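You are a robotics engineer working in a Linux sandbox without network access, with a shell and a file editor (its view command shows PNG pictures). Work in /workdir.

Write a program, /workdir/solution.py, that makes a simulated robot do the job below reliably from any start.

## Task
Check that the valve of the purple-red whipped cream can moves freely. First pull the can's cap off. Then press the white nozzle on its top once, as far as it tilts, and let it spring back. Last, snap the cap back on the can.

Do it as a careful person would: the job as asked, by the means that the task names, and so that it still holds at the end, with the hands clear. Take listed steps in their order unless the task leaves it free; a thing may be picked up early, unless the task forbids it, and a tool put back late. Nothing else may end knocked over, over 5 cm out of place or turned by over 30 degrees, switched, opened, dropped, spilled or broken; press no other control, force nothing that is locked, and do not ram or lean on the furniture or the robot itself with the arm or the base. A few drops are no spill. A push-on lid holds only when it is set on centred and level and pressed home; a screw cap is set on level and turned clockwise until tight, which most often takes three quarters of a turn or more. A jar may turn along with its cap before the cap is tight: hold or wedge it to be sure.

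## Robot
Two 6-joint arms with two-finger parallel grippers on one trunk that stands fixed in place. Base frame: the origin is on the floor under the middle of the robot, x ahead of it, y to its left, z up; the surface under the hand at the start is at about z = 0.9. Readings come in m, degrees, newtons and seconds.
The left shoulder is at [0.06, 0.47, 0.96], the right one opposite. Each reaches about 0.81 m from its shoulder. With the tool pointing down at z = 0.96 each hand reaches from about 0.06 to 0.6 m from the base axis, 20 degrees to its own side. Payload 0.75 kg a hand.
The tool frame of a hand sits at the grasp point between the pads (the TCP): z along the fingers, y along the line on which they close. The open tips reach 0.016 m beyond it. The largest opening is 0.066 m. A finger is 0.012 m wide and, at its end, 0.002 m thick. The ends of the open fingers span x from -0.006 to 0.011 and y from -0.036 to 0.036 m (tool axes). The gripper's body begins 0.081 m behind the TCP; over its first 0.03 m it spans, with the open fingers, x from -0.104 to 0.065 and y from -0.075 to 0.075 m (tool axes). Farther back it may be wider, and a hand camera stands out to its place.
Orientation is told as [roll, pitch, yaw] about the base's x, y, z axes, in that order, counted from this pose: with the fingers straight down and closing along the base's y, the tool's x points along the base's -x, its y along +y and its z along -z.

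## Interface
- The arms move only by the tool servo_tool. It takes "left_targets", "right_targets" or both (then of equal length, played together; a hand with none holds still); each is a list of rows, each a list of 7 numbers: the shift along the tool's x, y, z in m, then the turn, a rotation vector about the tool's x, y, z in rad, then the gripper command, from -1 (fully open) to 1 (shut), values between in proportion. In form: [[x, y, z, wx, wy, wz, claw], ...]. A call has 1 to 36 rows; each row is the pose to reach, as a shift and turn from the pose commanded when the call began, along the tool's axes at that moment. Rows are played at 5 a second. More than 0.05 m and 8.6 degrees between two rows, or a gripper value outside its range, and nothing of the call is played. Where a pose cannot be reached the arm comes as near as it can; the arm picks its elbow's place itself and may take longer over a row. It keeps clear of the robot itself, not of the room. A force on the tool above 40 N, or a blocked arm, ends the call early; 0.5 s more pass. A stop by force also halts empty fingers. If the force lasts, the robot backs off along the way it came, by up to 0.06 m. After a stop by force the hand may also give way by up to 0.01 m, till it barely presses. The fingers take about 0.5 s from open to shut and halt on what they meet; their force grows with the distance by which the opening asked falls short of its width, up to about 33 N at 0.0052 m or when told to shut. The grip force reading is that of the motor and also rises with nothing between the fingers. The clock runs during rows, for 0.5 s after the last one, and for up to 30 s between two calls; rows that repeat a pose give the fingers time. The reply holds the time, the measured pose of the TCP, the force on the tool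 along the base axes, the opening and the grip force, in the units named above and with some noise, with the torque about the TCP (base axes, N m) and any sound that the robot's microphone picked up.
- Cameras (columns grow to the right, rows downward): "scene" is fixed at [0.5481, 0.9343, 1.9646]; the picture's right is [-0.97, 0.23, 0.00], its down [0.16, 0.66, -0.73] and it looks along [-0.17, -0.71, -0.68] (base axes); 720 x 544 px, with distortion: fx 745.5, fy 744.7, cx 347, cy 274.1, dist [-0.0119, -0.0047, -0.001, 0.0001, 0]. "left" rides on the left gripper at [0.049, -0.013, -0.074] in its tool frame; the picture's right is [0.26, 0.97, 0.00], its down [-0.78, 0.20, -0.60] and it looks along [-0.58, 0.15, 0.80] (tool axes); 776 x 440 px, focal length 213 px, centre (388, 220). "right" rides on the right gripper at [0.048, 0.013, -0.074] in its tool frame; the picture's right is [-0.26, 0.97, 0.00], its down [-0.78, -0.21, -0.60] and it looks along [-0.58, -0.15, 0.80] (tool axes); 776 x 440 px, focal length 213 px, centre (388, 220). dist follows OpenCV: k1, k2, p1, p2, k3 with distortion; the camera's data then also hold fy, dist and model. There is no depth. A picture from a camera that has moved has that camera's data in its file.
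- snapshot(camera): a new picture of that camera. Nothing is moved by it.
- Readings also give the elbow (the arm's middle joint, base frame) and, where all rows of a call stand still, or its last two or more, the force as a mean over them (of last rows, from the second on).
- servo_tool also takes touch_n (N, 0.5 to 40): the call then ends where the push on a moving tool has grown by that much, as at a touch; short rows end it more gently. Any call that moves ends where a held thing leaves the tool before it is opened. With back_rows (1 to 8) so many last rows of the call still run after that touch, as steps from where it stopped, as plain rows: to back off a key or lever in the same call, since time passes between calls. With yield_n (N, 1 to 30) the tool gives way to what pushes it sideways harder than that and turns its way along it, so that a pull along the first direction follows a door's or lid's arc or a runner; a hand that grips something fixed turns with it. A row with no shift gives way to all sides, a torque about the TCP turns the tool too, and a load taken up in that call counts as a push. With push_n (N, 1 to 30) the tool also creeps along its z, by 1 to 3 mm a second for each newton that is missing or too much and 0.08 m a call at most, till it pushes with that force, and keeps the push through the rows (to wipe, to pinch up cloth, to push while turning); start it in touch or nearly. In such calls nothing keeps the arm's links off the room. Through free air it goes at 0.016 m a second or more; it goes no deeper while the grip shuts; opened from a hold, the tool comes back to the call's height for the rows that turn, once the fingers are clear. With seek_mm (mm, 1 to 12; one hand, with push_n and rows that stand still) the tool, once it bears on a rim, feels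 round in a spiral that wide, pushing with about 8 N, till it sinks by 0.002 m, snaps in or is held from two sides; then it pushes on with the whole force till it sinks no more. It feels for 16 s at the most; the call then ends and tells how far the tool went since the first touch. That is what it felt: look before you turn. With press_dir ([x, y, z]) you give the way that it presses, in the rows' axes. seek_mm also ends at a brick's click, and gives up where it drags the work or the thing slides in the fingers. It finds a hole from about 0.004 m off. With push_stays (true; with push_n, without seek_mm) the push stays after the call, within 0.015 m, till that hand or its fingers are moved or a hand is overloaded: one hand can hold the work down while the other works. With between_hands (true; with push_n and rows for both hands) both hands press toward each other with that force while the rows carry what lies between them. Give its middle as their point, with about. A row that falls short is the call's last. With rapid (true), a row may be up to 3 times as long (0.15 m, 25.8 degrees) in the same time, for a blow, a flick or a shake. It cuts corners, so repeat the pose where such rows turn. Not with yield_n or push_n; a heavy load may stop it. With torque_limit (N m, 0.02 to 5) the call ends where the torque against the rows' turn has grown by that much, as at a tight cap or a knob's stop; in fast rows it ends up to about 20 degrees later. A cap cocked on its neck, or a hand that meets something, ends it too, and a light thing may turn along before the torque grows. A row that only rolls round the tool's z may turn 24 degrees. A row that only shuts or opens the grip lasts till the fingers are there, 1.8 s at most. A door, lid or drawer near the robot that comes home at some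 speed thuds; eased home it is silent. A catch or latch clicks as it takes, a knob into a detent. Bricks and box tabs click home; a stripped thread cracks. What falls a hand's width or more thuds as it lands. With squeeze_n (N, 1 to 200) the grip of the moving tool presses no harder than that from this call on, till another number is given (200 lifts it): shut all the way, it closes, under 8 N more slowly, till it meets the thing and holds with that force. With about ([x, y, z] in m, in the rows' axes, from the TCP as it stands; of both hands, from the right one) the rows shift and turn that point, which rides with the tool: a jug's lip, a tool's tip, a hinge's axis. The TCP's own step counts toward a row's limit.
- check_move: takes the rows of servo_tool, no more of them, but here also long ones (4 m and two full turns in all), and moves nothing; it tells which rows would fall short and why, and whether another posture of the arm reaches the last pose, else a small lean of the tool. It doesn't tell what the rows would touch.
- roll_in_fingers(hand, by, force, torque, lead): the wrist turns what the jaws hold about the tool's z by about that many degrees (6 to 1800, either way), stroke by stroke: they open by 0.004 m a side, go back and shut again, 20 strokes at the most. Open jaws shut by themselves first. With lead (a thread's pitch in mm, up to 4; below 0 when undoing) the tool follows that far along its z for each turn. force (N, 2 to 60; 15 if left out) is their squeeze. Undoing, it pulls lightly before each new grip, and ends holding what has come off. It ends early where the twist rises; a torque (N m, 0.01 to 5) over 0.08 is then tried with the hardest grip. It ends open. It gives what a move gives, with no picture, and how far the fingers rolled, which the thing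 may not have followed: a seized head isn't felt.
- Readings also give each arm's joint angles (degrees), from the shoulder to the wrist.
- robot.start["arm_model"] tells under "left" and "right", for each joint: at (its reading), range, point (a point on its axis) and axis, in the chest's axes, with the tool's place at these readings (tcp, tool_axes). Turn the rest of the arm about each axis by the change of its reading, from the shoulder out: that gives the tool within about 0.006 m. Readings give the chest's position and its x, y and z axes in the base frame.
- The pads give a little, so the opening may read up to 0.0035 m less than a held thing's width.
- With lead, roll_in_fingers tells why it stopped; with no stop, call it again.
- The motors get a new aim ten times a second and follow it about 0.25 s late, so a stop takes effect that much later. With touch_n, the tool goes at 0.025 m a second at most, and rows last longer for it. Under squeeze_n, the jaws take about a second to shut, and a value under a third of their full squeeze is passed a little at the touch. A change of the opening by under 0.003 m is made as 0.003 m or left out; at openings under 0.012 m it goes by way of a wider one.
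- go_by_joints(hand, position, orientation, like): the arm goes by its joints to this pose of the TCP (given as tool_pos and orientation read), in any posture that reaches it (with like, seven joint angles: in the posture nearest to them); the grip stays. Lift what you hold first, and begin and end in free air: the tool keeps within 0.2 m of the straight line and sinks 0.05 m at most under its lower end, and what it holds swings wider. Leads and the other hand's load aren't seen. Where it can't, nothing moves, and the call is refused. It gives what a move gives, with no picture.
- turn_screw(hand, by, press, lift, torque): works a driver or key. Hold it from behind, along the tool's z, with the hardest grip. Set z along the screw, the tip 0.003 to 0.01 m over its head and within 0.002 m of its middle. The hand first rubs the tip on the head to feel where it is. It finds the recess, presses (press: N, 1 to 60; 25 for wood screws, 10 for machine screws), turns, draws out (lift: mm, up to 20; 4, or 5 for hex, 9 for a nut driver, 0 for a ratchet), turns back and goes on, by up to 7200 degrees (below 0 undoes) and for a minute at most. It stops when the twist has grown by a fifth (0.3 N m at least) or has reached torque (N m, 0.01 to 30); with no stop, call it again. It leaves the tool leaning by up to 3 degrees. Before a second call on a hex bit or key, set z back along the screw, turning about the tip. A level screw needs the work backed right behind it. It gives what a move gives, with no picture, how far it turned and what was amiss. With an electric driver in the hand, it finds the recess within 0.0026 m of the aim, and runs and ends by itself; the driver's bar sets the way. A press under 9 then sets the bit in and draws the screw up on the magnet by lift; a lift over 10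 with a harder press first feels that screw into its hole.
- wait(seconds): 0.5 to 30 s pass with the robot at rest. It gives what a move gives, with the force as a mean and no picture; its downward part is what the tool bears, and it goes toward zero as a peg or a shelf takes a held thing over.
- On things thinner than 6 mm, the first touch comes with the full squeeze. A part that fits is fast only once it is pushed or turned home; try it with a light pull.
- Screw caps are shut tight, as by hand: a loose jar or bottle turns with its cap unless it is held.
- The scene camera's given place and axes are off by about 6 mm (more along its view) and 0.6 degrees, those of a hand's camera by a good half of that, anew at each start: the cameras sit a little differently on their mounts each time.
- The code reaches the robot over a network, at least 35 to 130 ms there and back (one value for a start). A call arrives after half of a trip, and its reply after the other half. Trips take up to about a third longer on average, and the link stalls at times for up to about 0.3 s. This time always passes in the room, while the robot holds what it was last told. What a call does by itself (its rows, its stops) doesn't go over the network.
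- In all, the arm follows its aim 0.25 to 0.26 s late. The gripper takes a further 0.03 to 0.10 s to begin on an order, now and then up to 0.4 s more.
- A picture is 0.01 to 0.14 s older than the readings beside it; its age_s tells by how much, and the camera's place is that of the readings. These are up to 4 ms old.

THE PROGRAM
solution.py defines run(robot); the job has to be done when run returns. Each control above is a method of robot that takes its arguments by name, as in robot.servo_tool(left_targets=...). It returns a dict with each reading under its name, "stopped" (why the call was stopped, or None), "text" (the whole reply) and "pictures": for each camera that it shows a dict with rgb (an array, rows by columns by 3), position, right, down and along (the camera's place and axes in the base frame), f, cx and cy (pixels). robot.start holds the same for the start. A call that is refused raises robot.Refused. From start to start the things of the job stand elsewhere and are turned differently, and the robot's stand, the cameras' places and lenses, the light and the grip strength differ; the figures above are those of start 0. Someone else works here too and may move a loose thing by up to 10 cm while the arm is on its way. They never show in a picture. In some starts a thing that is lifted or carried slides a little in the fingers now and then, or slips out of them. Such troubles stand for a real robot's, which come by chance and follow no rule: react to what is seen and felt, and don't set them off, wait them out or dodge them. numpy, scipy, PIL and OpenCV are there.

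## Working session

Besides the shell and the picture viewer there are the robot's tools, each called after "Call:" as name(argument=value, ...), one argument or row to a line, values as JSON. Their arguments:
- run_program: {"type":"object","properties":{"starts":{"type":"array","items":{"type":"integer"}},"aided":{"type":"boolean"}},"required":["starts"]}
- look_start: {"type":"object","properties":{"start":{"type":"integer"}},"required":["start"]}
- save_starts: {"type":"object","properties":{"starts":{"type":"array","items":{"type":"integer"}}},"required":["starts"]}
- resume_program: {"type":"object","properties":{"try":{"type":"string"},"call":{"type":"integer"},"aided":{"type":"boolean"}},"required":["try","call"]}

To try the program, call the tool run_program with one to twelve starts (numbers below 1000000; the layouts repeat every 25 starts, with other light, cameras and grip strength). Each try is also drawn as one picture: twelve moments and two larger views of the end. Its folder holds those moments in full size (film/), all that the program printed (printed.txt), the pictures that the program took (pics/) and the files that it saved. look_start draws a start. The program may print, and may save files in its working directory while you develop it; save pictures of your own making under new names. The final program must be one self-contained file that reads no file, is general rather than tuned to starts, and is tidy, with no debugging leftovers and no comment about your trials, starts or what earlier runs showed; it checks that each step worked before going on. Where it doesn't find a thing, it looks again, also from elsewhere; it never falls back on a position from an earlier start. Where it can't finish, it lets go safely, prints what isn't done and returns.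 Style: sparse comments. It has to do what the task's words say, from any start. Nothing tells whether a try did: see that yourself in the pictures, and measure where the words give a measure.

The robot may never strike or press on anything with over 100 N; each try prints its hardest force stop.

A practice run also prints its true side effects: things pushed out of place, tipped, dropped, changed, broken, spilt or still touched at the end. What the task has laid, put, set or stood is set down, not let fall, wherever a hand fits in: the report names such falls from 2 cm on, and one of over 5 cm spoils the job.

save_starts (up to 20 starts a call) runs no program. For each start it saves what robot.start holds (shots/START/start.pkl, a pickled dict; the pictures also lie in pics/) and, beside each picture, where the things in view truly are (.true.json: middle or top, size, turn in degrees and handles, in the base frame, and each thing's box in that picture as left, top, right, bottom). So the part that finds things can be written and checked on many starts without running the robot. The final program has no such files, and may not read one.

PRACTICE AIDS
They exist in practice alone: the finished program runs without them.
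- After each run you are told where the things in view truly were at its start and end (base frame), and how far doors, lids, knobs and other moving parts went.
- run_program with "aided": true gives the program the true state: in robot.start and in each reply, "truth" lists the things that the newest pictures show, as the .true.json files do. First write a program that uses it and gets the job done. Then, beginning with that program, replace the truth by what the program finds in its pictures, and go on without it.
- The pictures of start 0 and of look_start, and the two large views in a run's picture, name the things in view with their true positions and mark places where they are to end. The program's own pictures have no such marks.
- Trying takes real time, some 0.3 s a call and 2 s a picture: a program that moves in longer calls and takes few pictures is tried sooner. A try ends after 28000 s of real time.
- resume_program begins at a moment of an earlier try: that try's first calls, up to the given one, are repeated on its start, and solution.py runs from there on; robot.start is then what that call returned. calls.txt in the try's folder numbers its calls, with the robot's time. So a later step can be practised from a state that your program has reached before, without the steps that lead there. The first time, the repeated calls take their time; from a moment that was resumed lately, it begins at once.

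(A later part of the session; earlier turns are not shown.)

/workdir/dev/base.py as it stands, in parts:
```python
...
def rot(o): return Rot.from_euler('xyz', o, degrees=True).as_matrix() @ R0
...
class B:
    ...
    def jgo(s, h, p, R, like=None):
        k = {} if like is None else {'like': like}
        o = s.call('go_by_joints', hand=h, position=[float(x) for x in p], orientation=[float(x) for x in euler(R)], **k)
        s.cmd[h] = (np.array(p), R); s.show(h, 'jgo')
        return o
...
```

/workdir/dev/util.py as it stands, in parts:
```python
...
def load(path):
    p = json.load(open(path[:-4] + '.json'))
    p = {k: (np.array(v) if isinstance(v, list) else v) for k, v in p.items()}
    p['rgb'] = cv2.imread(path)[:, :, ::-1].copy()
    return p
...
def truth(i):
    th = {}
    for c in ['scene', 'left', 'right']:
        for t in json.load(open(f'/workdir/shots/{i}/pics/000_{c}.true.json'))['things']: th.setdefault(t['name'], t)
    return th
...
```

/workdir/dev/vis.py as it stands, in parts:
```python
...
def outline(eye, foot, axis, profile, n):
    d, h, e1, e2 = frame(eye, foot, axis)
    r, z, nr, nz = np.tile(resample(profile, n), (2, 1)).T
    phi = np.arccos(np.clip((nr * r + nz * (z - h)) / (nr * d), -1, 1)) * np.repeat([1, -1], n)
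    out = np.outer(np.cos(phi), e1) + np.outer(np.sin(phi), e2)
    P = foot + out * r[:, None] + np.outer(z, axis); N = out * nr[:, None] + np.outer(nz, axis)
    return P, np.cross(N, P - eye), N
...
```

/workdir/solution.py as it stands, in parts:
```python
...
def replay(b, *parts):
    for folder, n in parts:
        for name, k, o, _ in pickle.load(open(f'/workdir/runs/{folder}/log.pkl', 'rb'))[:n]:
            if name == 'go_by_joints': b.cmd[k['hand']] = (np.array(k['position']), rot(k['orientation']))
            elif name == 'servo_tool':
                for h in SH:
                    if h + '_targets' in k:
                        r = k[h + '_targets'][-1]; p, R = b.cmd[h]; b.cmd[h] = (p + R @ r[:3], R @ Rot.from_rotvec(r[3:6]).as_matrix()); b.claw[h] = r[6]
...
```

```bash
mkdir -p /workdir/src; cd /workdir; cat > src/a_see.py <<'E'
"""Pull the cap off the whipped cream can, tilt its nozzle once, and snap the cap back on."""
from collections import namedtuple
from itertools import permutations, product

import cv2
import numpy as np
from scipy.ndimage import map_coordinates
from scipy.spatial.transform import Rotation

UP = np.array([0.0, 0.0, 1.0])
HAND_DOWN = np.diag([-1.0, 1.0, -1.0])
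COUNTER = 0.9
SEAT = 0.1645

# Profiles as (radius, height), with heights counted from where the cap's rim sits.
BODY = np.array([(32.5, -160), (32.5, -34.5), (31.6, -26.5), (30.1, -19.5), (27.1, -12.5), (24.4, -8)]) / 1000
CAP = np.array([(17.2, 0), (15.1, 36), (14.1, 40.2), (12.8, 42), (6, 42.5), (0.5, 42.7)]) / 1000
NOZZLE_TOP = 0.034
NOZZLE_RADIUS = 0.004
# The pale labels, in degrees round the can from the side that the nozzle is pressed toward.
LABELS = ((101, 165), (207, 327))

Place = namedtuple("Place", "seat axis")


class Trouble(Exception):
    pass


def unit(v):
    return v / np.linalg.norm(v, axis=-1, keepdims=True)


def wrap(degrees):
    return (degrees + 180) % 360 - 180


def heading(degrees):
    angle = np.radians(degrees)
    return np.stack([np.cos(angle), np.sin(angle), 0 * angle], -1)


def bearing(v):
    return np.degrees(np.arctan2(v[1], v[0]))


def swing(a, b):
    """The shortest rotation that takes direction a to direction b."""
    normal = np.cross(a, b)
    sine = np.linalg.norm(normal)
    return Rotation.from_rotvec(normal * np.arctan2(sine, a @ b) / max(sine, 1e-9)).as_matrix()


def pointing(azimuth, dip, roll=0.0):
    upright = Rotation.from_euler("yz", [dip - 90, azimuth], degrees=True).as_matrix()
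    return upright @ HAND_DOWN @ Rotation.from_euler("z", roll, degrees=True).as_matrix()


class View:
    def __init__(self, picture, mount=(0, 0, 0)):
        u, _, v = np.linalg.svd(np.array([picture[key] for key in ("right", "down", "along")], float))
        self.axes = u @ v
        self.eye = np.array(picture["position"]) + np.array(mount) @ self.axes
        self.focal = np.array([picture["f"], picture.get("fy", picture["f"])])
        self.centre = np.array([picture["cx"], picture["cy"]])
        self.dist = np.array(picture.get("dist", np.zeros(5)), float)
        self.rgb = np.asarray(picture["rgb"]).astype(np.float32)
        self.size = np.array(self.rgb.shape[1::-1])
        r, g, b = cv2.split(cv2.GaussianBlur(self.rgb, (0, 0), 0.8))
        hue = (b - g) / (np.abs(r - g) + 6)
        strength = np.clip(((r - g) / (r + g + 12) - 0.12) / 0.16, 0, 1)
        self.red = strength * np.clip(hue / 0.16 + 1, 0, 1) * (hue < 0.9)

    def project(self, points):
        local = (points - self.eye) @ self.axes.T
        xy = local[..., :2] / np.maximum(local[..., 2:], 1e-3)
        if self.dist.any():
            k1, k2, p1, p2, k3 = self.dist
            xy = np.clip(xy, -1.5, 1.5)
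            rr = (xy * xy).sum(-1, keepdims=True)
            xy = xy * (1 + rr * (k1 + rr * (k2 + rr * k3)) + 2 * xy @ [[p2], [p1]]) + rr * [p2, p1]
        return xy * self.focal + self.centre

    def inside(self, pixels):
        return ((pixels > 4) & (pixels < self.size - 4)).all(-1)

    def across(self, points, tangents, normals):
        """Pixels of points on an edge, and the outward direction across the edge there."""
        pixels = self.project(points)
        out = unit(self.project(points + 1e-4 * unit(tangents)) - pixels + 1e-9)[:, ::-1] * [1, -1]
        facing = ((self.project(points + 1e-4 * normals) - pixels) * out).sum(1)
        return pixels, out * np.where(facing < 0, -1, 1)[:, None]


def sample(image, pixels):
    if image.ndim == 3:
        return np.stack([sample(image[..., i], pixels) for i in range(3)], -1)
    return map_coordinates(image, [pixels[..., 1] - 0.5, pixels[..., 0] - 0.5], order=1, mode="nearest")


def lattice(span, step):
    span, step = np.broadcast_to(span, 3), np.broadcast_to(step, 3)
    ticks = [np.arange(-(s // d), s // d + 1) * d for s, d in zip(span, step)]
    return np.stack(np.meshgrid(*ticks), -1).reshape(-1, 3)


def finger_edges(opening):
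    """Points, tangents and outward normals of the fingers' outline, in tool axes."""
    edges = []
    for side in (1, -1):
        for start, along, normal, length, count in (
            ((-0.005, 0, 0), (-0.38, 0.11 * side, -1), (-1, 0, 0), 0.04, 12),
            ((0.005, 0.0003 * side, 0), (0.19, 0.44 * side, -1), (0, side, 0), 0.034, 12),
            ((-0.006, 0, 0), (1, 0, 0), (0, 0, 1), 0.009, 4),
        ):
            tip = np.array([0, side * opening / 2, 0.016]) + start
            edges += [(tip + d * np.array(along), along, normal) for d in np.linspace(0.003, length, count)]
    return np.array(edges, float).transpose(1, 0, 2)


def mount_error(shots):
    """How far a hand camera sits from its given place, in its own axes, by the outline of the fingers."""
    best = np.zeros(3)
    for span, step, blur in ((0.0121, 0.001, 1.8), (0.00101, 0.00025, 0.7)):
        shifts = best + lattice(np.array([1, 1, 2]) * span, np.array([1, 1, 2]) * step)
        score = -0.05 * ((shifts / [0.01, 0.01, 0.02]) ** 2).sum(1)
        for view, position, rotation, opening in shots:
            points, tangents, normals = finger_edges(opening) @ rotation.T
            out = view.across(points + position, tangents, normals)[1] * blur
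            grey = cv2.GaussianBlur(np.sqrt(view.rgb.mean(2)), (0, 0), blur / 2)
            pixels = view.project(points + position - (shifts @ view.axes)[:, None])
            rise = sample(grey, pixels + out) - sample(grey, pixels - out)
            score += np.sqrt(np.maximum(rise, -0.4 * rise)).mean(1)
        best = shifts[np.argmax(score)]
    return best


def stations(profile, count):
    """Radius, height and outward normal at points spread along a profile."""
    at = (np.arange(count) + 0.5) / count * (len(profile) - 1)
    i = at.astype(int)
    along = profile[i + 1] - profile[i]
    return np.c_[profile[i] + along * (at - i)[:, None], unit(along)[:, ::-1] * [1, -1]]


def facing(eye, place):
    """The eye's distance from the axis and height along it, and the directions toward it and to the side."""
    height = (eye - place.seat) @ place.axis
    toward = eye - place.seat - np.multiply.outer(height, place.axis)
    return np.linalg.norm(toward, axis=-1), height, unit(toward), np.cross(place.axis, unit(toward))


def flanks(eye, place, profile, count):
    distance, height, toward, side = facing(eye, place)
    r, z, nr, nz = np.tile(stations(profile, count), (2, 1)).T
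    angle = np.arccos(np.clip((nr * r + nz * (z - height)) / (nr * distance), -1, 1)) * np.repeat([1, -1], count)
    out = np.outer(np.cos(angle), toward) + np.outer(np.sin(angle), side)
    points = place.seat + out * r[:, None] + np.outer(z, place.axis)
    normals = out * nr[:, None] + np.outer(nz, place.axis)
    return points, np.cross(normals, points - eye), normals


def hoop(eye, place, ring, sign, count):
    toward, side = facing(eye, place)[2:]
    angle = np.radians(np.linspace(-60, 60, count))
    out = np.outer(np.cos(angle), toward) + np.outer(np.sin(angle), side)
    points = place.seat + out * ring[0] + place.axis * ring[1]
    return points, np.cross(place.axis, out), np.tile(sign * place.axis, (count, 1))


def crown(eye, place, profile, count):
    toward, side = facing(eye, place)[2:]
    sight = unit(place.seat + place.axis * profile[-1, 1] - eye)
    angle = np.radians(np.linspace(-60, 60, count))
    normals = np.outer(np.cos(angle), np.cross(side, sight)) + np.outer(np.sin(angle), side)
    r, z = stations(profile, 24)[:, :2].T
    for _ in range(2):
        out = unit(normals - np.outer(normals @ place.axis, place.axis) - 1e-6 * toward)
        rays = place.seat + out[:, None] * r[:, None] + np.outer(z, place.axis) - eye
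        rays = rays[np.arange(count), np.argmax((rays * normals[:, None]).sum(2) / (rays @ sight), 1)]
        normals = unit(normals - unit(rays) * (normals * unit(rays)).sum(1)[:, None])
    return eye + rays, np.cross(normals, rays), normals


def body_edges(eye, place):
    return [flanks(eye, place, BODY[:2], 30), flanks(eye, place, BODY[1:], 20), hoop(eye, place, BODY[-1], 1, 30)]


def cap_edges(eye, place):
    return [flanks(eye, place, CAP[:2], 20), crown(eye, place, CAP[1:], 14), hoop(eye, place, CAP[0], -1, 20)]


def can_edges(eye, place):
    return body_edges(eye, place) + cap_edges(eye, place)


def edge_offsets(view, pixels, out, reach):
    """How far outward of each pixel the red ends, and whether such an edge is there at all."""
    steps = np.arange(-reach - 3, reach + 3.1, 0.5)
    line = pixels[:, None] + out[:, None] * steps[:, None]
    colour = sum(sample(view.rgb, line + a * (out[:, ::-1] * [1, -1])[:, None]) for a in (-1, 0, 1)) / 3
    red = sample(view.red, line)
    jump = np.linalg.norm(colour[:, 7:-5] + colour[:, 8:-4] - colour[:, 5:-7] - colour[:, 4:-8], axis=2) / 2
    drop = np.maximum(red[:, :-12], red[:, 3:-9]) - np.maximum(red[:, 12:], red[:, 10:-2])
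    steps = steps[6:-6]
    score = np.sqrt(jump) * np.clip(drop + (0.35 if reach < 5 else 0.05), 0, 0.8) * (1 - 0.4 * (steps / reach) ** 2)
    rows = np.arange(len(pixels))[:, None]
    peak = np.clip(np.argmax(score, 1), 1, len(steps) - 2)
    for _ in range(3):
        peak = np.clip(peak + np.argmax(jump[rows, peak[:, None] + [-1, 0, 1]], 1) - 1, 1, len(steps) - 2)
    a, b, c = jump[rows, peak[:, None] + [-1, 0, 1]].T
    offsets = steps[peak] + 0.25 * np.clip((c - a) / np.maximum(2 * b - a - c, 1e-3), -1, 1)
    found = (score.max(1) > 1) & (b > 10) & (b >= a) & (b >= c)
    return offsets, found & view.inside(pixels + out * offsets[:, None])


def fit(view, edges, guess, lean=0.01, reaches=(10, 6, 4, 3, 3)):
    """The place whose outline best matches the picture, and the share of that outline that is matched."""
    place = guess
    prior = np.diag(1 / np.array([0.01, 0.01, 0.01, lean, lean]) ** 2)
    for reach in reaches:
        points, tangents, normals = (np.vstack(part) for part in zip(*edges(view.eye, place)))
        pixels, out = view.across(points, tangents, normals)
        offsets, found = edge_offsets(view, pixels, out, reach)
        hinges = np.array(facing(view.eye, place)[2:])
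        moves = [*np.eye(3), *(np.cross(hinge, points - place.seat) for hinge in hinges)]
        slopes = np.stack([((view.project(points + 1e-5 * m) - pixels) * out).sum(1) / 1e-5 for m in moves], 1)
        back = np.r_[guess.seat - place.seat, hinges @ np.cross(place.axis, guess.axis)]
        change = np.zeros(5)
        for width in np.geomspace(reach, max(reach / 5, 0.5), 6):
            weighted = slopes.T * found / (1 + ((offsets - slopes @ change) / width) ** 2) ** 2
            change = np.linalg.solve(weighted @ slopes + prior, weighted @ offsets + prior @ back)
        place = Place(place.seat + change[:3], unit(place.axis + np.cross(change[3:] @ hinges, place.axis)))
    matched = found & (np.abs(offsets - slopes @ change) < 1)
    return place, matched.sum() / max(view.inside(pixels).sum(), len(pixels) / 3)


def patch(profile, count, weight, rim=False):
    """Probes (toward the eye, sideways, up, weight) on a profile's face, or just outside its outline."""
    r, z = stations(profile, count)[:, :2].T
    ways = heading(np.array([-80, 80] if rim else [-60, -30, 0, 30, 60]))
    r = r + rim * 0.005
    return np.vstack([np.c_[r * x, r * y, z, np.full(count, weight / count / len(ways))] for x, y, _ in ways])


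UPPER_BODY = np.vstack([(BODY[0, 0], -0.058), BODY[2:-1]])
BODY_PROBES = np.vstack([patch(UPPER_BODY, 9, 1), patch(UPPER_BODY, 9, -0.7, True), patch(BODY[:2], 8, -0.3, True),
                         patch(np.array([BODY[-1], CAP[0]]), 1, -0.3)])
CAP_PROBES = np.vstack([patch(CAP[:2], 5, 1), patch(CAP[:4], 6, -0.7, True), patch(CAP[-3:] + [0, 0.007], 2, -0.3)])
CAN_PROBES = np.vstack([BODY_PROBES, CAP_PROBES * [1, 1, 1, 0.6]]) * [1, 1, 1, 1 / 1.6]


def search(view, probes, guess, span):
    """The place within span of the guess where the picture's red best fills the probes, and its score."""
    seat = guess.seat
    red = np.pad(cv2.GaussianBlur(view.red, (0, 0), 1.2), 1)

    def redness(points):
        pixels = np.clip(view.project(points) + 1, 0, view.size + 1).astype(int)
        return red[pixels[..., 1], pixels[..., 0]]

    for step in (0.008, 0.004, 0.002):
        seats = seat + lattice(span, step)
        likely = sum(redness(seats + guess.axis * z) for z in probes[probes[:, 3] > 0, 2][:5])
        seats = seats[np.argsort(-likely - 1e-3 * np.cos(np.arange(len(seats))))[:12000]]
        toward, side = facing(view.eye, Place(seats, guess.axis))[2:]
        frames = np.stack([toward, side, np.broadcast_to(guess.axis, side.shape)], 1)
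        score = redness(seats[:, None] + probes[:, :3] @ frames) @ probes[:, 3]
        score -= 0.02 * (((seats - seat) / np.maximum(span, 0.02)) ** 2).sum(1)
        seat, span = seats[np.argmax(score)], np.minimum(span, 2.01 * step)
    return Place(seat, guess.axis), score.max()


def label_turn(sightings):
    """The bearing of the side that the nozzle is to be pressed toward, read from the labels."""
    angles = np.arange(0, 360, 3.0)
    pale = np.zeros(len(angles))
    for view, place in sightings:
        out = heading(angles) @ swing(UP, place.axis).T
        points = place.seat + out * BODY[0, 0] + np.linspace(-0.118, -0.064, 10)[:, None, None] * place.axis
        pixels = view.project(points)
        seen = view.inside(pixels) * np.clip(out @ facing(view.eye, place)[2] - 0.35, 0, 0.3)
        red = sample(view.red, pixels)
        pale += (seen * ((1 - red) * np.clip(sample(view.rgb[..., 1], pixels) / 40 - 1, 0, 1) - red)).sum(0)
    label = sum((angles > low) & (angles < high) for low, high in LABELS) * 2 - 1
    score = np.array([pale @ np.roll(label, i) for i in range(len(angles))])
    weights = np.exp(score - score.max())
    best = angles[np.argmax(score)]
    return bearing((weights * (np.abs(wrap(angles - best)) < 30)) @ heading(angles))
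E
cat > dev/t5.py <<'E'
import sys,time; sys.path[:0]=['dev','src']
from util import *; from a_see import *
from base import rot
np.set_printoptions(precision=1,suppress=True,linewidth=200)
M=[]
for i in range(25):
    s=start(i); t=truth(i)['whipped cream can']; c=np.array([*t['centre'][:2],0.9+SEAT]); line=f'{i:2d} '; S=[]; t0=time.time()
    for h in ('scene','left','right'):
        v=View(s['pictures'][h])
        if h!='scene':
            m=mount_error([(v,np.array(s[h+'_tool_pos']),rot(s[h+'_orientation']),s[h+'_opening'])]); M.append(m); v=View(s['pictures'][h],m); line+=f'm{m*1000} '
        p,sc=search(v,CAN_PROBES,Place(np.array([0.5,0,COUNTER+SEAT]),UP),(0.35,0.45,0 if h=='scene' else 0.04))
        p2,q=fit(v,can_edges,p,lean=0.01,reaches=(6,4,3,3))
        line+=f'{(p.seat-c)*1000} {sc:.2f} {q:.2f} {wrap(label_turn([(v,p2)])-t["yaw"]):4.0f} | '
        if sc>0.6: S.append((v,p2))
    print(line,f'{wrap(label_turn(S)-t["yaw"]):4.0f}',round(time.time()-t0,1))
print(np.mean(M,0)*1000,np.std(M,0)*1000)
E
python3 dev/t5.py | sed 's/  */ /g; s/\[ /[/g'
```

```text
 0 [-4. -18. 0.] 0.83 0.91 2 | m[-1. 5.2 7. ] [-58. 288. 2.] 0.02 0.03 -140 | m[0.5 2.8 0.5] [126. 86. -24.] 0.05 0.08 17 | 2 1.5
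 1 [-7. 2. 0.] 0.81 0.92 -2 | m[2.5 4.8 1.5] [-29. 142. -18.] 0.05 0.04 -39 | m[1. 1.8 7.5] [37. 6. -28.] 0.21 0.36 155 | -2 1.5
 2 [-2. 10. 0.] 0.94 0.85 2 | m[-1.5 7. 3. ] [-26. 224. -30.] 0.21 0.10 -77 | m[4. -1.2 -1. ] [-70. -16. -18.] 0.06 0.15 14 | 2 1.3
 3 [-14. -12. 0.] 0.79 0.91 -3 | m[-1. 5.8 0.5] [-42. 12. 0.] 0.00 0.03 -13 | m[3.5 3.3 5.5] [6. 10. 0.] 0.78 0.66 7 | 4 1.3
 4 [10. -1. 0.] 0.85 0.93 3 | m[-0.8 3.3 1. ] [-10. 19. -46.] 0.45 0.22 157 | m[1.8 -1.5 2.5] [-4. -11. -20.] 0.19 0.20 -109 | 3 1.1
 5 [-23. 20. 0.] 0.96 0.90 3 | m[3. 4.2 3. ] [-15. 14. -46.] 0.23 0.22 113 | m[-1.8 2. 5.5] [103. -84. 0.] 0.00 0.04 -148 | 3 1.0
 6 [4. 17. 0.] 0.85 0.66 9 | m[-3.3 1.5 3. ] [38. 7. -36.] 0.43 0.49 31 | m[-1.5 2. 0.5] [60. -103. 0.] 0.00 0.01 120 | 9 1.1
 7 [-5. -13. 0.] 0.93 0.94 3 | m[-0.2 0.8 3. ] [129. 107. 0.] 0.00 0.04 -130 | m[3. 1.8 5.5] [43. -1. -20.] 0.27 0.26 -8 | 3 1.4
 8 [-7. 8. 0.] 0.80 0.97 4 | m[-4.2 1.2 1.5] [-49. 54. -32.] 0.19 0.10 -155 | m[1.2 3.3 3.5] [-39. -132. -40.] 0.15 0.10 -28 | 4 1.3
 9 [9. 9. 0.] 0.80 0.89 7 | m[-2.5 8.2 -7. ] [-85. 153. -24.] 0.18 0.13 92 | m[2. 4.5 -6.5] [65. 19. -32.] 0.22 0.42 -152 | 7 1.4
10 [-2. -2. 0.] 0.77 0.92 -3 | m[-1.2 2. 2.5] [-52. 166. -8.] 0.12 0.12 -115 | m[3. 3. 5.] [32. 2. -36.] 0.29 0.14 3 | -3 1.4
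11 [-2. 1. 0.] 0.83 0.89 5 | m[-2.3 4.5 1. ] [-20. 91. -50.] 0.43 0.33 144 | m[2.5 3.3 1. ] [-58. -11. 10.] 0.02 0.08 -108 | 5 1.5
12 [-9. -6. 0.] 0.77 0.86 9 | m[0.8 1.2 7. ] [-17. 104. -40.] 0.28 0.24 157 | m[-1.8 2. 4. ] [25. 8. 2.] 0.82 0.83 -119 | 8 1.4
13 [4. -7. 0.] 0.78 0.89 166 | m[-0.8 2.5 -3.5] [162. -153. -42.] 0.27 0.25 -59 | m[4. 3.5 7. ] [-56. -119. -36.] 0.24 0.26 -80 | 166 1.5
14 [-14. -17. 0.] 0.77 0.90 6 | m[-2.3 1.8 1. ] [34. -21. -36.] 0.16 0.29 -3 | m[-0.8 4.5 0. ] [90. -51. 0.] 0.00 0.07 81 | 6 1.5
15 [-9. 9. 0.] 0.84 0.95 1 | m[1.2 6. 5. ] [19. -1. -20.] 0.81 0.75 -151 | m[2.5 3.5 4.5] [115. -69. 0.] 0.00 0.01 -41 | 1 1.3
16 [7. -2. 0.] 0.81 0.90 6 | m[-4. 0.5 0.5] [-1. 100. -46.] 0.55 0.32 144 | m[-1. 4.2 3. ] [95. 88. -8.] 0.02 0.12 -60 | 6 1.4
17 [16. 6. 0.] 0.79 0.91 -3 | m[-2.3 3.5 2.5] [-18. -18. -4.] 0.51 0.40 -35 | m[7. 3.8 8.5] [-90. -20. 0.] 0.00 0.00 94 | -3 1.2
18 [3. -15. 0.] 0.86 0.92 3 | m[-2.3 4.5 0. ] [209. 109. 0.] 0.00 0.07 -123 | m[-2.5 3.8 -5.5] [17. 7. -4.] 0.84 0.90 -8 | -0 1.5
19 [-12. -9. 0.] 0.84 0.90 2 | m[-2.3 1. 3. ] [-30. 109. 2.] 0.37 0.32 -173 | m[-2.8 2.8 2.5] [32. -23. -10.] 0.09 0.23 -72 | 2 1.3
20 [-17. -5. 0.] 0.86 0.90 6 | m[-2.8 2.5 5.5] [33. 11. -22.] 0.56 0.30 -16 | m[1.2 1.2 2.5] [-85. -63. -48.] 0.21 0.26 73 | 6 1.4
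21 [10. 36. 0.] 0.84 0.99 1 | m[0. 3. -2.] [20. -24. -42.] 0.38 0.34 -159 | m[0.8 5.5 -3.5] [-32. -156. -30.] 0.17 0.17 -6 | 1 1.4
22 [-5. -5. 0.] 0.83 0.95 -4 | m[-1.8 2. -2. ] [-21. 107. -8.] 0.10 0.01 32 | m[1.8 6. 6.5] [5. -13. -32.] 0.15 0.22 133 | -4 1.5
23 [4. -8. 0.] 0.84 0.92 2 | m[-2.5 4.5 2.5] [-14. 16. -40.] 0.22 0.20 57 | m[-0.5 2.5 2. ] [114. -104. 0.] 0.00 0.03 158 | 2 1.2
24 [-3. -4. 0.] 0.91 0.84 1 | m[-3. -1.2 4.5] [157. 76. 0.] 0.00 0.01 22 | m[0. 2.5 -0.5] [3. 18. -26.] 0.78 0.66 -37 | 2 1.3
[-0.1 3. 2.1] [2.4 2. 3.5]
```

```bash
cd /workdir; python3 - <<'E'
s=open('src/a_see.py').read()
s=s.replace("tip = np.array([0, side * opening / 2, 0.016]) + start","tip = FINGERTIP + [0, side * opening / 2, 0] + start")
s=s.replace("SEAT = 0.1645\n","SEAT = 0.1645\nFINGERTIP = np.array([0.0035, 0, 0.016])\n")
open('src/a_see.py','w').write(s)
E
cat > src/b_arm.py <<'E'


class Arm:
    """One arm: its kinematics, its friction, and what its camera has seen of the can."""

    JOINTS = [0, 1, 3, 4, 5, 6]
    SLACK = np.radians([0.45, 1.8, 0.8, 0.5, 0.45, 0.45])
    STILL = np.radians([0.04, 0.06, 0.06, 0.2, 0.15, 0.2])
    STIFFNESS = np.array([140, 170, 240, 200, 240, 200])

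    def __init__(self, job, name):
        self.job, self.name = job, name
        start = job.robot.start
        model, chest = start["arm_model"][name], np.array(start["chest axes"])
        self.home, self.limits = np.radians(model["at"])[self.JOINTS], np.radians(model["range"])[self.JOINTS].T
        self.points = np.array(model["point"])[self.JOINTS] @ chest + start["chest position"]
        self.hinges = unit(np.array(model["axis"])[self.JOINTS] @ chest)
        self.tcp = np.array(model["tcp"]) @ chest + start["chest position"]
        self.tool = Rotation.from_matrix((np.array(model["tool_axes"]) @ chest).T).as_matrix()
        self.aim = self.joints()
        self.lag, self.way, self.slack = np.zeros(6), np.ones(6), self.SLACK
        self.claw, self.mount = -1.0, np.zeros(3)
        self.can = self.azimuth = self.dip = None

    def read(self, what):
        return np.array(self.job.reading[f"{self.name}_{what}"])

    def pose(self):
        turn = Rotation.from_euler("xyz", self.read("orientation"), degrees=True)
        return self.read("tool_pos"), turn.as_matrix() @ HAND_DOWN

    def joints(self):
        coarse = np.radians(self.read("joint angles"))[self.JOINTS]
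        fine = self.solve(*self.pose(), coarse)
        return coarse if fine is None else fine

    def forward(self, joints):
        turn, shift, points, hinges = np.eye(3), np.zeros(3), [], []
        steps = Rotation.from_rotvec(self.hinges * (joints - self.home)[:, None]).as_matrix()
        for hinge, point, step in zip(self.hinges, self.points, steps):
            points.append(turn @ point + shift)
            hinges.append(turn @ hinge)
            shift, turn = shift + turn @ (point - step @ point), turn @ step
        position = turn @ self.tcp + shift
        return position, turn @ self.tool, np.hstack([np.cross(hinges, position - np.array(points)), hinges]).T

    def solve(self, position, rotation, joints):
        for _ in range(30):
            at, turned, jacobian = self.forward(joints)
            error = np.r_[position - at, Rotation.from_matrix(rotation @ turned.T).as_rotvec()]
            if np.abs(error).max() < 2e-5:
                return joints
            step = np.linalg.solve(jacobian.T @ jacobian + 1e-5 * np.eye(6), jacobian.T @ error)
            joints = np.clip(joints + step * min(1, 0.4 / np.abs(step).max()), *self.limits)
        return None

    def posture(self, position, rotation, wrist):
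        """Joint angles for a pose, with the elbow up and the wrist bent down (1) or up (-1)."""
        waist = bearing(position - 0.2 * rotation[:, 2] - self.points[0]) * self.hinges[0, 2]
        return self.solve(position, rotation, np.radians([waist, 0, 110, 0, 35 * wrist, 0]))

    def travel(self, position, rotation, wrist):
        before, aim = self.joints(), self.posture(position, rotation, wrist)
        if aim is None:
            raise Trouble(f"the {self.name} hand can't reach that far")
        self.job.call("go_by_joints", hand=self.name, position=position.tolist(),
                      orientation=Rotation.from_matrix(rotation @ HAND_DOWN).as_euler("xyz", degrees=True).tolist(),
                      like=np.insert(np.degrees(aim), 2, 0).tolist())
        reached = self.joints()
        self.aim = self.solve(position, rotation, reached)
        self.lag, self.way = self.aim - reached, np.where(reached < before, -1, 1)

    def play(self, aims, **options):
        """Send the motors through these joint aims; False if the robot stopped them early."""
        origin, axes, _ = self.forward(self.aim)
        rows = []
        for aim in aims:
            position, rotation, _ = self.forward(aim)
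            turn = Rotation.from_matrix(axes.T @ rotation).as_rotvec()
            rows.append([*((position - origin) @ axes).tolist(), *turn.tolist(), self.claw])
        self.job.call("servo_tool", **{f"{self.name}_targets": rows}, **options)
        stopped = self.job.reading["stopped"]
        self.aim = self.joints() if stopped else aims[-1]
        return not stopped

    def ramp(self, aim, pace=0.015):
        stretch = np.abs(self.forward(aim)[2] @ (aim - self.aim))
        count = int(np.ceil(max(np.linalg.norm(stretch[:3]) / pace, np.linalg.norm(stretch[3:]) / 0.1, 1)))
        return list(np.linspace(self.aim, aim, count + 1)[1:])

    def grip(self, claw):
        self.claw = claw
        self.play([self.aim] * 4)
        return self.read("opening")

    def move(self, position, rotation, pace=0.012, tries=1):
        """Go straight to a pose through free air, taking up the slack of each joint that turns round."""
        for _ in range(tries):
            origin, axes = self.pose()
            turn = Rotation.from_matrix(axes.T @ rotation).as_rotvec()
            distance, angle = np.linalg.norm(position - origin), np.linalg.norm(turn)
            if distance < 0.0006 and angle < 0.008:
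                return
            count = int(np.clip(np.ceil(max(distance / pace, angle / 0.08)), 1, 28))
            path, way, aims = [self.joints()], self.way, []
            for part in np.arange(1, count + 1) / count:
                step = Rotation.from_rotvec(turn * part).as_matrix()
                joints = self.solve(origin + (position - origin) * part, axes @ step, path[-1])
                if joints is None:
                    raise Trouble(f"the {self.name} hand can't reach that far")
                way = np.where(np.abs(joints - path[-1]) * count > self.STILL, np.sign(joints - path[-1]), way)
                lag = self.lag + (way - self.way) * self.slack / 2
                aims = (aims or self.ramp(path[0] + lag, 0.025)) + [joints + lag]
                path.append(joints)
            if not self.play(aims + aims[-1:]):
                raise Trouble(f"the {self.name} hand met something")
            reached, asked = self.joints(), np.abs(path[-1] - path[0])
            stuck = (asked > self.STILL) & (np.abs(reached - path[0]) < 0.3 * asked)
            lag = self.aim - reached + stuck * way * 0.1 * self.SLACK
            slack = np.clip((self.slack + np.abs(lag - self.lag)) / 2, 0.3 * self.SLACK, 2 * self.SLACK)
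            self.lag, self.way, self.slack = lag, way, np.where(way == self.way, self.slack, slack)

    def bear(self, joints, force, pace=0.015):
        """Aim so far past these joint angles that the hand, held there, pushes with about this force."""
        bend = force @ self.forward(joints)[2][:3] / self.STIFFNESS
        friction = np.clip(bend, -self.slack / 2, self.slack / 2) - self.way * self.slack / 2
        aims = self.ramp(joints + self.lag + friction + bend, pace)
        return self.play(aims + aims[-1:] * 2)

    def relax(self):
        self.bear(self.joints(), np.zeros(3))

    def view(self):
        return View(self.job.picture(self.name), self.mount)

    def beside(self, back, height, azimuth=None):
        """The hand's pose that far short of the can's axis and that high over the cap's seat."""
        azimuth = self.azimuth if azimuth is None else azimuth
        level = swing(UP, self.can.axis)
        return self.can.seat + level @ (height * UP - back * heading(azimuth)), level @ pointing(azimuth, self.dip)

    def track(self, probes, edges, span=0.017, lean=0.003):
        view = self.view()
        place, score = search(view, probes, self.can, span)
        place, match = fit(view, edges, place, lean)
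        if score < 0.45 or match < 0.4:
            raise Lost("the can isn't where it was")
        self.can = place
        return view

    def close_in(self, backs, height):
        """Come up to the can's axis in steps, looking after each."""
        for back in (*backs, 0, 0, 0, 0):
            self.move(*self.beside(back, height), tries=1 if back else 3)
            self.track(CAN_PROBES, can_edges)
            miss = np.abs((self.beside(0, height)[0] - self.pose()[0]) @ self.pose()[1])
            if (miss < [0.003, 0.001, 0.003]).all():
                return
        if (miss > [0.006, 0.003, 0.006]).any():
            raise Lost("the hand doesn't settle at the can")
E
cat > src/c_job.py <<'E'


Plan = namedtuple("Plan", "cost holder opener grasp hold reach hold_dip reach_dip side")

NECK = 0.006
HOLD = -0.0375
CAP_GRIP = 0.024


def stances(arm, seat, poses, dips, wrist):
    """For each way to face the can: the cost and the dip of the arm's best posture through these poses."""
    found = {}
    radial = bearing(seat - arm.points[0])
    for offset, dip in product(range(-30, 31, 10), dips):
        cost = (offset / 22) ** 2 + ((dip - dips[0]) / 25) ** 2
        for back, height in poses:
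            position = seat + height * UP - back * heading(radial + offset)
            joints = arm.posture(position, pointing(radial + offset, dip), wrist)
            if joints is None:
                break
            _, _, elbow, forearm, bend, _ = np.degrees(joints)
            if not (42 < elbow < 158 and abs(forearm) < 70 and bend * wrist > 14):
                break
            cost += (max(80 - elbow, 0) / 20) ** 2 + (max(28 - bend * wrist, 0) / 10) ** 2
        else:
            found[radial + offset] = min(found.get(radial + offset, (np.inf,)), (cost, dip))
    return found


def make_plan(arms, seat, turn):
    """Share out the work and turn the can so that a finger's back can press the nozzle toward the can's side."""
    plans = []
    for holder, opener in permutations(arms):
        holds = stances(holder, seat, [(0.1, NECK), (0, HOLD)], (0, -10), -1)
        reaches = stances(opener, seat, [(0, CAP_GRIP), (0, 0.07)], (38, 46, 30, 22), 1)
        for grasp, hold, reach, side in product(holds, holds, reaches, (1, -1)):
            askew = wrap(turn + hold - grasp - reach - side * 82)
            cost = (holds[grasp][0] / 2 + holds[hold][0] + 2 * reaches[reach][0] + (askew / 12) ** 2
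                    + (hold != grasp) + ((hold - grasp) / 30) ** 2 + (max(95 - abs(hold - reach), 0) / 8) ** 2)
            plans.append(Plan(cost, holder, opener, grasp, hold, reach, holds[hold][1], reaches[reach][1], side))
    if not plans:
        raise Trouble("the can is out of reach")
    return min(plans, key=lambda plan: plan.cost)


class Job:
    def __init__(self, robot):
        self.robot, self.reading = robot, robot.start
        self.arms = [Arm(self, name) for name in ("left", "right")]
        self.holder = self.opener = self.plan = None

    def call(self, name, **arguments):
        self.reading = getattr(self.robot, name)(**arguments)

    def picture(self, camera):
        return self.robot.snapshot(camera=camera)["pictures"][camera]

    def survey(self):
        """Find the can from afar, then with each hand's camera; gives its seat and its turn."""
        scene = View(self.picture("scene"))
        rough, score = search(scene, CAN_PROBES, Place(np.array([0.5, 0, COUNTER + SEAT]), UP), (0.35, 0.45, 0))
        sightings = [(scene, fit(scene, can_edges, rough)[0])]
        for arm in self.arms:
            shots = [(View(self.robot.start["pictures"][arm.name]), *arm.pose(), arm.read("opening"))]
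            arm.can, arm.azimuth, arm.dip = rough, bearing(rough.seat - arm.points[0]), 42
            arm.travel(*arm.beside(0.16, 0.045), 1)
            picture = self.picture(arm.name)
            arm.mount = mount_error(shots + [(View(picture), *arm.pose(), arm.read("opening"))])
            view = View(picture, arm.mount)
            place, score = search(view, CAN_PROBES, rough, (0.13, 0.13, 0.05))
            arm.can, match = fit(view, can_edges, place, 0.006, (14, 10, 6, 4, 3, 3))
            if score < 0.5 or match < 0.45:
                raise Lost("the can isn't where it was")
            sightings.append((view, arm.can))
        return np.mean([place.seat for _, place in sightings], 0), label_turn(sightings)

    def take_can(self):
        plan = self.plan = make_plan(self.arms, *self.survey())
        holder, opener = self.holder, self.opener = plan.holder, plan.opener
        holder.azimuth, holder.dip = plan.grasp, plan.hold_dip
        opener.azimuth, opener.dip = plan.reach, plan.reach_dip
        holder.travel(*holder.beside(0.1, NECK), -1)
        holder.track(CAN_PROBES, can_edges, 0.033)
        holder.close_in([0.05], NECK)
        holder.move(*holder.beside(0, HOLD), pace=0.006, tries=2)
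        holder.relax()
        if not 0.057 < holder.grip(1) < 0.0652:
            raise Lost("the can isn't between the fingers")
        if plan.hold != plan.grasp:
            holder.move(*holder.beside(0, HOLD, plan.hold))
        holder.bear(holder.joints(), -18 * UP)

    def pull_cap(self):
        opener = self.opener
        opener.travel(*opener.beside(0.09, CAP_GRIP + 0.01), 1)
        opener.track(CAN_PROBES, can_edges, 0.033)
        opener.close_in([0.045], CAP_GRIP)
        opener.relax()
        if not 0.029 < opener.grip(1) < 0.037:
            raise Trouble("the cap isn't between the fingers")
        opener.track(CAN_PROBES, can_edges, 0.005)
        start, joints = opener.pose()[0], opener.joints()
        for force in range(6, 60, 4):
            opener.bear(joints, force * opener.can.axis)
            if "heard" in self.reading["text"] or (opener.pose()[0] - start)[2] > 0.03:
                break
        opener.move(*opener.beside(0, CAP_GRIP + 0.05), tries=2)
E
python3 - <<'E'
s=open('/workdir/src/a_see.py').read()
s=s.replace("class Trouble(Exception):\n    pass\n","class Trouble(Exception):\n    pass\n\n\nclass Lost(Trouble):\n    pass\n")
open('/workdir/src/a_see.py','w').write(s)
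E
cat > dev/harness.py <<'E'


# ---------------------------------------------------------------- development harness
import pickle, os, sys, time, traceback
np.set_printoptions(precision=1, suppress=True, linewidth=220)
class Spy:
    def __init__(s, robot, replay=None):
        s.r = robot; s.Refused = robot.Refused; s.n = 0; s.truth = {}; s.old = []; s.log = []
        s.start = robot.start
        if replay:
            old = pickle.load(open(f'/workdir/runs/{replay[0]}/spy.pkl', 'rb'))
            s.start = old[0]; s.old = old[1:replay[1] + 1]
        s.log.append(s.start); s.note(s.start); s.last = s.start
    def note(s, o):
        for t in o.get('truth', []) or []: s.truth[t['name']] = t
    def tline(s):
        T = s.truth; out = ''
        for n in ('whipped cream can', 'can cap'):
            if n in T: out += f" {n[-3:]}={(np.array(T[n]['centre']) * 1000).round().astype(int)}/{T[n].get('tilt')}/{T[n].get('yaw')}"
        if 'cream nozzle' in T: out += f" noz={T['cream nozzle']['now']},{T.get('valve stem', {}).get('now')}"
        return out
    def __getattr__(s, name):
        def call(**k):
            o = s.old.pop(0) if s.old else getattr(s.r, name)(**k)
            s.n += 1; s.log.append(o); s.note(o)
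            who = '/'.join(f.name for f in traceback.extract_stack()[:-1] if f.name not in ('call', 'play', 'run', '<module>', 'picture', 'view'))
            who = '/'.join(who.split('/')[-2:])
            if name != 'snapshot':
                s.last = o
                h = k.get('hand') or ('left' if 'left_targets' in k else 'right')
                heard = [l for l in o['text'].split('\n') if l.startswith('heard')]
                print(f"#{s.n} {who} {h[0]} t={o['clock']} p={np.array(o[h + '_tool_pos']) * 1000} F={np.array(o[h + '_wrist_force']).round().astype(int)} op={o[h + '_opening'] * 1000:.1f}{s.tline()} {heard or ''} {o['stopped'] or ''}")
            else: print(f"#{s.n} {who} snap {k['camera']}")
            return o
        return call
    def dump(s):
        pickle.dump(s.log, open('spy.pkl', 'wb'))
def spy_on():
    g = globals(); fit0, search0, plan0, mount0, move0 = fit, search, make_plan, mount_error, Arm.move
    def fit1(view, edges, guess, *a, **k):
        p, q = fit0(view, edges, guess, *a, **k); print(f'     fit {edges.__name__} seat={p.seat * 1000} lean={np.degrees(p.axis[:2])} moved={(p.seat - guess.seat) * 1000} q={q:.2f}'); return p, q
    def search1(view, probes, guess, *a, **k):
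        p, q = search0(view, probes, guess, *a, **k); print(f'     search d={(p.seat - guess.seat) * 1000} sc={q:.2f}'); return p, q
    def plan1(arms, seat, turn):
        p = plan0(arms, seat, turn); print(f'     PLAN turn={turn:.0f} holder={p.holder.name}', np.array([p.cost, *p[3:]])); return p
    def mount1(shots):
        m = mount0(shots); print('     mount', m * 1000); return m
    def move1(s, p, R, *a, **k):
        move0(s, p, R, *a, **k); pm, Rm = s.pose()
        print(f'     move miss={(pm - p) * 1000} {np.degrees(Rotation.from_matrix(Rm @ R.T).magnitude()):.1f}deg slack={np.degrees(s.slack)} q={np.degrees(s.joints()).round().astype(int)}')
    g.update(fit=fit1, search=search1, make_plan=plan1, mount_error=mount1); Arm.move = move1
def dev_run(robot, body, replay=None):
    spy = Spy(robot, replay); spy_on()
    try: body(spy)
    except Exception: traceback.print_exc(file=sys.stdout)
    spy.dump(); print('.\n' * 40)
E
cat > dev/x1.py <<'E'
def body(robot):
    j = Job(robot); j.take_can(); j.pull_cap(); j.picture(j.opener.name); j.picture('scene')
def run(robot): dev_run(robot, body)
E
cat src/a_see.py src/b_arm.py src/c_job.py dev/harness.py dev/x1.py > solution.py
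cat > dev/t6.py <<'E'
import sys,time; sys.path[:0]=['dev','.']
from util import *; from solution import *
class R: pass
for i in range(25):
    r=R(); r.start=start(i); j=Job(r); t=truth(i)['whipped cream can']; t0=time.time()
    p=make_plan(j.arms,np.array([*t['centre'][:2],0.9+SEAT]),t['yaw']); c=np.array([*t['centre'][:2],0])
    rh,ro=bearing(c-p.holder.points[0]),bearing(c-p.opener.points[0])
    print(i,p.holder.name,f'cost {p.cost:.1f} grasp {p.grasp-rh:.0f} hold {p.hold-rh:.0f} reach {p.reach-ro:.0f} dips {p.hold_dip} {p.reach_dip} side {p.side} sep {abs(p.hold-p.reach):.0f} askew {wrap(t["yaw"]+p.hold-p.grasp-p.reach-p.side*82):.0f}',round(time.time()-t0,1))
E
python3 dev/t6.py
```

```text
0 left cost 4.7 grasp 0 hold 0 reach 20 dips -10 38 side -1 sep 116 askew 8 0.4
1 right cost 5.5 grasp 0 hold 0 reach 10 dips 0 22 side -1 sep 91 askew 11 0.3
2 left cost 3.2 grasp -20 hold 0 reach -10 dips 0 38 side -1 sep 90 askew -6 0.4
3 right cost 7.9 grasp 0 hold 0 reach -10 dips 0 22 side -1 sep 98 askew 5 0.5
4 right cost 3.5 grasp 30 hold 0 reach 10 dips 0 38 side 1 sep 99 askew 5 0.3
5 left cost 3.2 grasp 0 hold 0 reach -10 dips 0 30 side 1 sep 97 askew -6 0.3
6 right cost 0.6 grasp 0 hold 0 reach -10 dips 0 38 side -1 sep 110 askew -5 0.4
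7 left cost 1.4 grasp 0 hold 0 reach 10 dips 0 38 side -1 sep 119 askew 12 0.3
8 right cost 2.7 grasp -10 hold 10 reach -10 dips 0 30 side 1 sep 117 askew -2 0.3
9 left cost 0.9 grasp -10 hold -10 reach -10 dips 0 38 side 1 sep 96 askew -4 0.3
10 left cost 1.8 grasp -10 hold 0 reach -10 dips 0 38 side -1 sep 102 askew -6 0.2
11 right cost 2.7 grasp 20 hold 0 reach 10 dips 0 30 side 1 sep 101 askew 0 0.2
12 right cost 4.4 grasp 0 hold 0 reach 10 dips 0 30 side 1 sep 92 askew 10 0.2
13 right cost 2.7 grasp 10 hold 0 reach 10 dips 0 30 side 1 sep 95 askew 10 0.2
14 right cost 3.0 grasp 20 hold 0 reach 10 dips 0 38 side -1 sep 95 askew 10 0.2
15 right cost 0.2 grasp 0 hold 0 reach 0 dips 0 38 side 1 sep 109 askew -5 0.1
16 right cost 2.6 grasp 20 hold 0 reach 10 dips 0 38 side 1 sep 98 askew 2 0.2
17 right cost 15.1 grasp 30 hold 10 reach 0 dips 0 22 side -1 sep 92 askew 10 0.4
18 left cost 1.4 grasp 0 hold 0 reach 10 dips 0 38 side -1 sep 134 askew 12 0.2
19 right cost 0.5 grasp 0 hold 0 reach 0 dips 0 38 side 1 sep 105 askew 1 0.3
20 right cost 6.3 grasp 30 hold 0 reach 0 dips 0 30 side -1 sep 92 askew 5 0.3
21 left cost 1.1 grasp 0 hold 0 reach 10 dips 0 38 side -1 sep 125 askew 10 0.3
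22 left cost 5.1 grasp 20 hold -10 reach 20 dips 0 30 side 1 sep 124 askew 8 0.3
23 right cost 3.3 grasp -20 hold 10 reach -10 dips 0 38 side -1 sep 128 askew -6 0.3
24 right cost 1.5 grasp 0 hold 0 reach -10 dips 0 30 side -1 sep 125 askew -4 0.2
```

Call:
run_program(
  starts=[15,22],
  aided=true,
)

```text
start 15: the program ran to its end; ended at 58 s after 55 calls; force stops 0; side effects: cream can is still touched; cream can/cap is still touched; picture: runs/008_start15/film.png
truly, at the start (base frame, m): whipped cream can middle [0.393, 0.061, 0.984], turned 26.0 degrees; can cap middle [0.393, 0.061, 1.088], turned 26.0 degrees; stand mixer beater middle [0.62, -0.56, 1.031], turned to 0.0 degrees (shut 0.0, open 180.0); mixer bowl middle [0.62, -0.578, 1.016], turned -90.0 degrees; stand mixer head middle [0.701, -0.56, 1.186], turned to -0.0 degrees (shut 0.0, open 50.0)
truly, at the end (base frame, m): whipped cream can middle [0.392, 0.06, 0.984], turned 25.0 degrees; cream nozzle middle [0.392, 0.06, 1.083], turned to -0.0 degrees (shut 0.0, open 14.0); can cap middle [0.394, 0.061, 1.136], turned 25.0 degrees; valve stem middle [0.392, 0.06, 1.068], turned to -0.0 degrees (shut -14.0, open 14.0); banana slice middle [0.647, -0.119, 0.934], turned -38.0 degrees; glass of banana pudding middle [0.715, 0.023, 0.98], turned -92.0 degrees; vanilla wafer middle [0.717, 0.01, 1.005], turned -92.0 degrees; banana slice middle [0.667, -0.098, 0.931], turned -120.0 degrees; banana slice middle [0.635, -0.148, 0.937], turned 74.0 degrees; banana slice middle [0.701, -0.059, 0.936], turned 159.0 degrees; banana slice middle [0.666, -0.146, 0.931], turned 46.0 degrees; banana slice middle [0.73, -0.054, 0.94], turned -10.0 degrees; banana slice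 middle [0.666, -0.176, 0.939], turned -150.0 degrees; embossed plate middle [0.702, -0.124, 0.929], turned -78.0 degrees; banana slice middle [0.726, -0.084, 0.932], turned 74.0 degrees; banana slice middle [0.718, -0.118, 0.939], turned 99.0 degrees
truly, parts that move: stand mixer beater turns from 0 (shut) to 180 (open) degrees: 0 at the start, 0 to 0 on the way, 0 at the end; stand mixer head turns from 0 (shut) to 50 (open) degrees: -0 at the start, -0 to -0 on the way, -0 at the end; cream nozzle turns from 0 (shut) to 14 (open) degrees: -0 at the start, -0 to -0 on the way, -0 at the end; valve stem turns from -14 (shut) to 14 (open) degrees: -0 at the start, -0 to -0 on the way, -0 at the end
7] F=[-11  11  -6] op=66.0 can=[393  60 984]/0/25.0 cap=[ 393   60 1088]/0/25.0  
#39 move1/move l t=44.2 p=[ 395.6   63.8 1088.5] F=[2 0 4] op=66.0 can=[393  60 984]/0/25.0 cap=[ 393   60 1088]/0/25.0  
#40 move1/move l t=45.4 p=[ 393.3   63.4 1086.2] F=[-4  3  1] op=66.0 can=[393  60 984]/0/25.0 cap=[ 393   60 1088]/0/25.0  
     move miss=[-1.1 -0.7 -1.6] 0.2deg slack=[0.2 1.8 0.5 0.4 0.3 0.5] q=[50  2 97  4 29 -3]
#41 close_in/track snap left
     search d=[ 6. -6. -2.] sc=0.90
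     fit can_edges seat=[ 393.5   63.5 1063.8] lean=[1.6 1.5] moved=[-6.3  6.   1.9] q=0.74
#42 move1/move l t=46.6 p=[ 394.1   64.1 1086.7] F=[ 1 -4 -5] op=66.0 can=[393  60 984]/0/25.0 cap=[ 393   60 1088]/0/25.0  
#43 move1/move l t=47.8 p=[ 394.6   64.8 1088.7] F=[ 3 -1 -8] op=66.0 can=[393  60 984]/0/25.0 cap=[ 393   60 1088]/0/25.0  
#44 move1/move l t=49.0 p=[ 393.1   63.7 1088.8] F=[-6  6 -2] op=66.0 can=[393  60 984]/0/25.0 cap=[ 393   60 1088]/0/25.0  
     move miss=[-1.1 -0.4  1.1] 0.3deg slack=[0.2 2.  0.5 0.2 0.3 0.3] q=[50  2 97  5 29 -3]
#45 close_in/track snap left
     search d=[ 4. -6. -2.] sc=0.90
     fit can_edges seat=[ 393.4   63.3 1063.9] lean=[1.7 1.5] moved=[-4.1  5.8  2.1] q=0.74
#46 relax/bear l t=50.3 p=[ 393.    63.7 1088.8] F=[-1 -2  0] op=66.0 can=[393  60 984]/0/25.0 cap=[ 393   60 1088]/0/25.0  
#47 pull_cap/grip l t=51.9 p=[ 394.3   64.7 1089.1] F=[ 2 -2  0] op=32.6 can=[393  60 984]/0/25.0 cap=[ 393   60 1088]/0/25.0  
#48 pull_cap/track snap left
     search d=[ 4. -6.  0.] sc=0.87
     fit can_edges seat=[ 393.4   63.  1063.9] lean=[1.8 1.6] moved=[-4.   5.7  0. ] q=0.74
#49 pull_cap/bear l t=53.4 p=[ 394.1   64.7 1089.2] F=[  1  -4 -17] op=32.6 can=[393  60 984]/0/25.0 cap=[ 392   60 1088]/0/25.0  
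#50 pull_cap/bear l t=54.5 p=[ 393.9   64.8 1089.4] F=[  1  -3 -23] op=32.6 can=[392  60 984]/0/25.0 cap=[ 392   61 1088]/0/25.0  
#51 pull_cap/bear l t=55.7 p=[ 394.2   67.2 1125. ] F=[ 1 -3 -5] op=32.3 can=[392  60 984]/0/25.0 cap=[ 393   63 1123]/5/25.0 ['heard: pop'] 
#52 move1/move l t=57.1 p=[ 396.4   65.3 1137.2] F=[-10  12  -8] op=32.3 can=[392  60 984]/0/25.0 cap=[ 395   62 1135]/0/25.0  
#53 move1/move l t=58.2 p=[ 395.2   64.7 1138. ] F=[ 5 -4 -3] op=32.3 can=[392  60 984]/0/25.0 cap=[ 394   61 1136]/0/25.0  
     move miss=[-0.6 -0.4  0.2] 0.1deg slack=[0.3 2.  0.5 0.4 0.3 0.5] q=[49  2 88  4 39 -2]
#54 dev_run/body snap left
#55 dev_run/body snap scene
.
.
.
.
.
.
.
.
.
.
.
.
.
.
.
.
.
.
.
.
.
.
.
.
.
.
.
.
.
.
.
.
.
.
.
.
.
.
.
.

start 22: the program ran to its end; ended at 3 s after 3 calls; force stops 0; side effects: none; picture: runs/008_start22/film.png
truly, at the start (base frame, m): whipped cream can middle [0.497, -0.067, 0.984], turned -177.0 degrees; can cap middle [0.497, -0.067, 1.088], turned -177.0 degrees; measuring jug middle [0.375, 0.64, 0.972], turned -80.0 degrees; kitchen scale tare button middle [0.498, 0.549, 0.919], slid to -0.0 (shut 0.0, open 0.002); kitchen scale middle [0.58, 0.61, 0.909], turned -86.0 degrees; stemless glass middle [0.67, 0.39, 0.96], turned -92.0 degrees
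truly, at the end (base frame, m): whipped cream can middle [0.497, -0.067, 0.984], turned -177.0 degrees; can cap middle [0.497, -0.067, 1.088], turned -177.0 degrees; glass of banana pudding middle [0.765, -0.027, 0.98], turned -92.0 degrees; banana slice middle [0.697, -0.169, 0.934], turned -38.0 degrees; banana slice middle [0.685, -0.198, 0.937], turned 74.0 degrees; banana slice middle [0.717, -0.148, 0.931], turned -120.0 degrees; banana slice middle [0.751, -0.109, 0.936], turned 159.0 degrees; banana slice middle [0.716, -0.196, 0.931], turned 46.0 degrees
truly, parts that move: kitchen scale tare button slides from 0 (shut) to 2 (open) mm: -0 at the start, -0 to -0 on the way, -0 at the end
#1 take_can/survey snap scene
     search d=[ -8. -72.   0.] sc=0.83
     fit can_edges seat=[ 493.9  -66.5 1064.6] lean=[ 0.1 -0.1] moved=[1.9 5.5 0.1] q=0.95
#2 survey/travel l t=2.9 p=[ 392.5   54.6 1106.9] F=[0 1 5] op=65.9 can=[497 -67 984]/0/-177.0 cap=[ 497  -67 1088]/0/-177.0  
#3 take_can/survey snap left
     mount [-1.  -0.2 -4.5]
     search d=[  6.  32. -18.] sc=0.63
     fit can_edges seat=[ 500.6  -33.9 1046.5] lean=[0.1 0.2] moved=[ 2.6  6.1 -0. ] q=0.36
Traceback (most recent call last):
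  File "solution.py", line 615, in dev_run
    try: body(spy)
         ~~~~^^^^^
  File "solution.py", line 619, in body
    j = Job(robot); j.take_can(); j.pull_cap(); j.picture(j.opener.name); j.picture('scene')
                    ~~~~~~~~~~^^
  File "solution.py", line 532, in take_can
    plan = self.plan = make_plan(self.arms, *self.survey())
                                             ~~~~~~~~~~~^^
  File "solution.py", line 527, in survey
    raise Lost("the can isn't where it was")
<run_path>.Lost: the can isn't where it was
.
.
.
.
.
.
.
.
.
.
.
.
.
.
.
.
.
.
.
.
.
.
.
.
.
.
.
.
.
.
.
.
.
.
.
.
.
.
.
.
```

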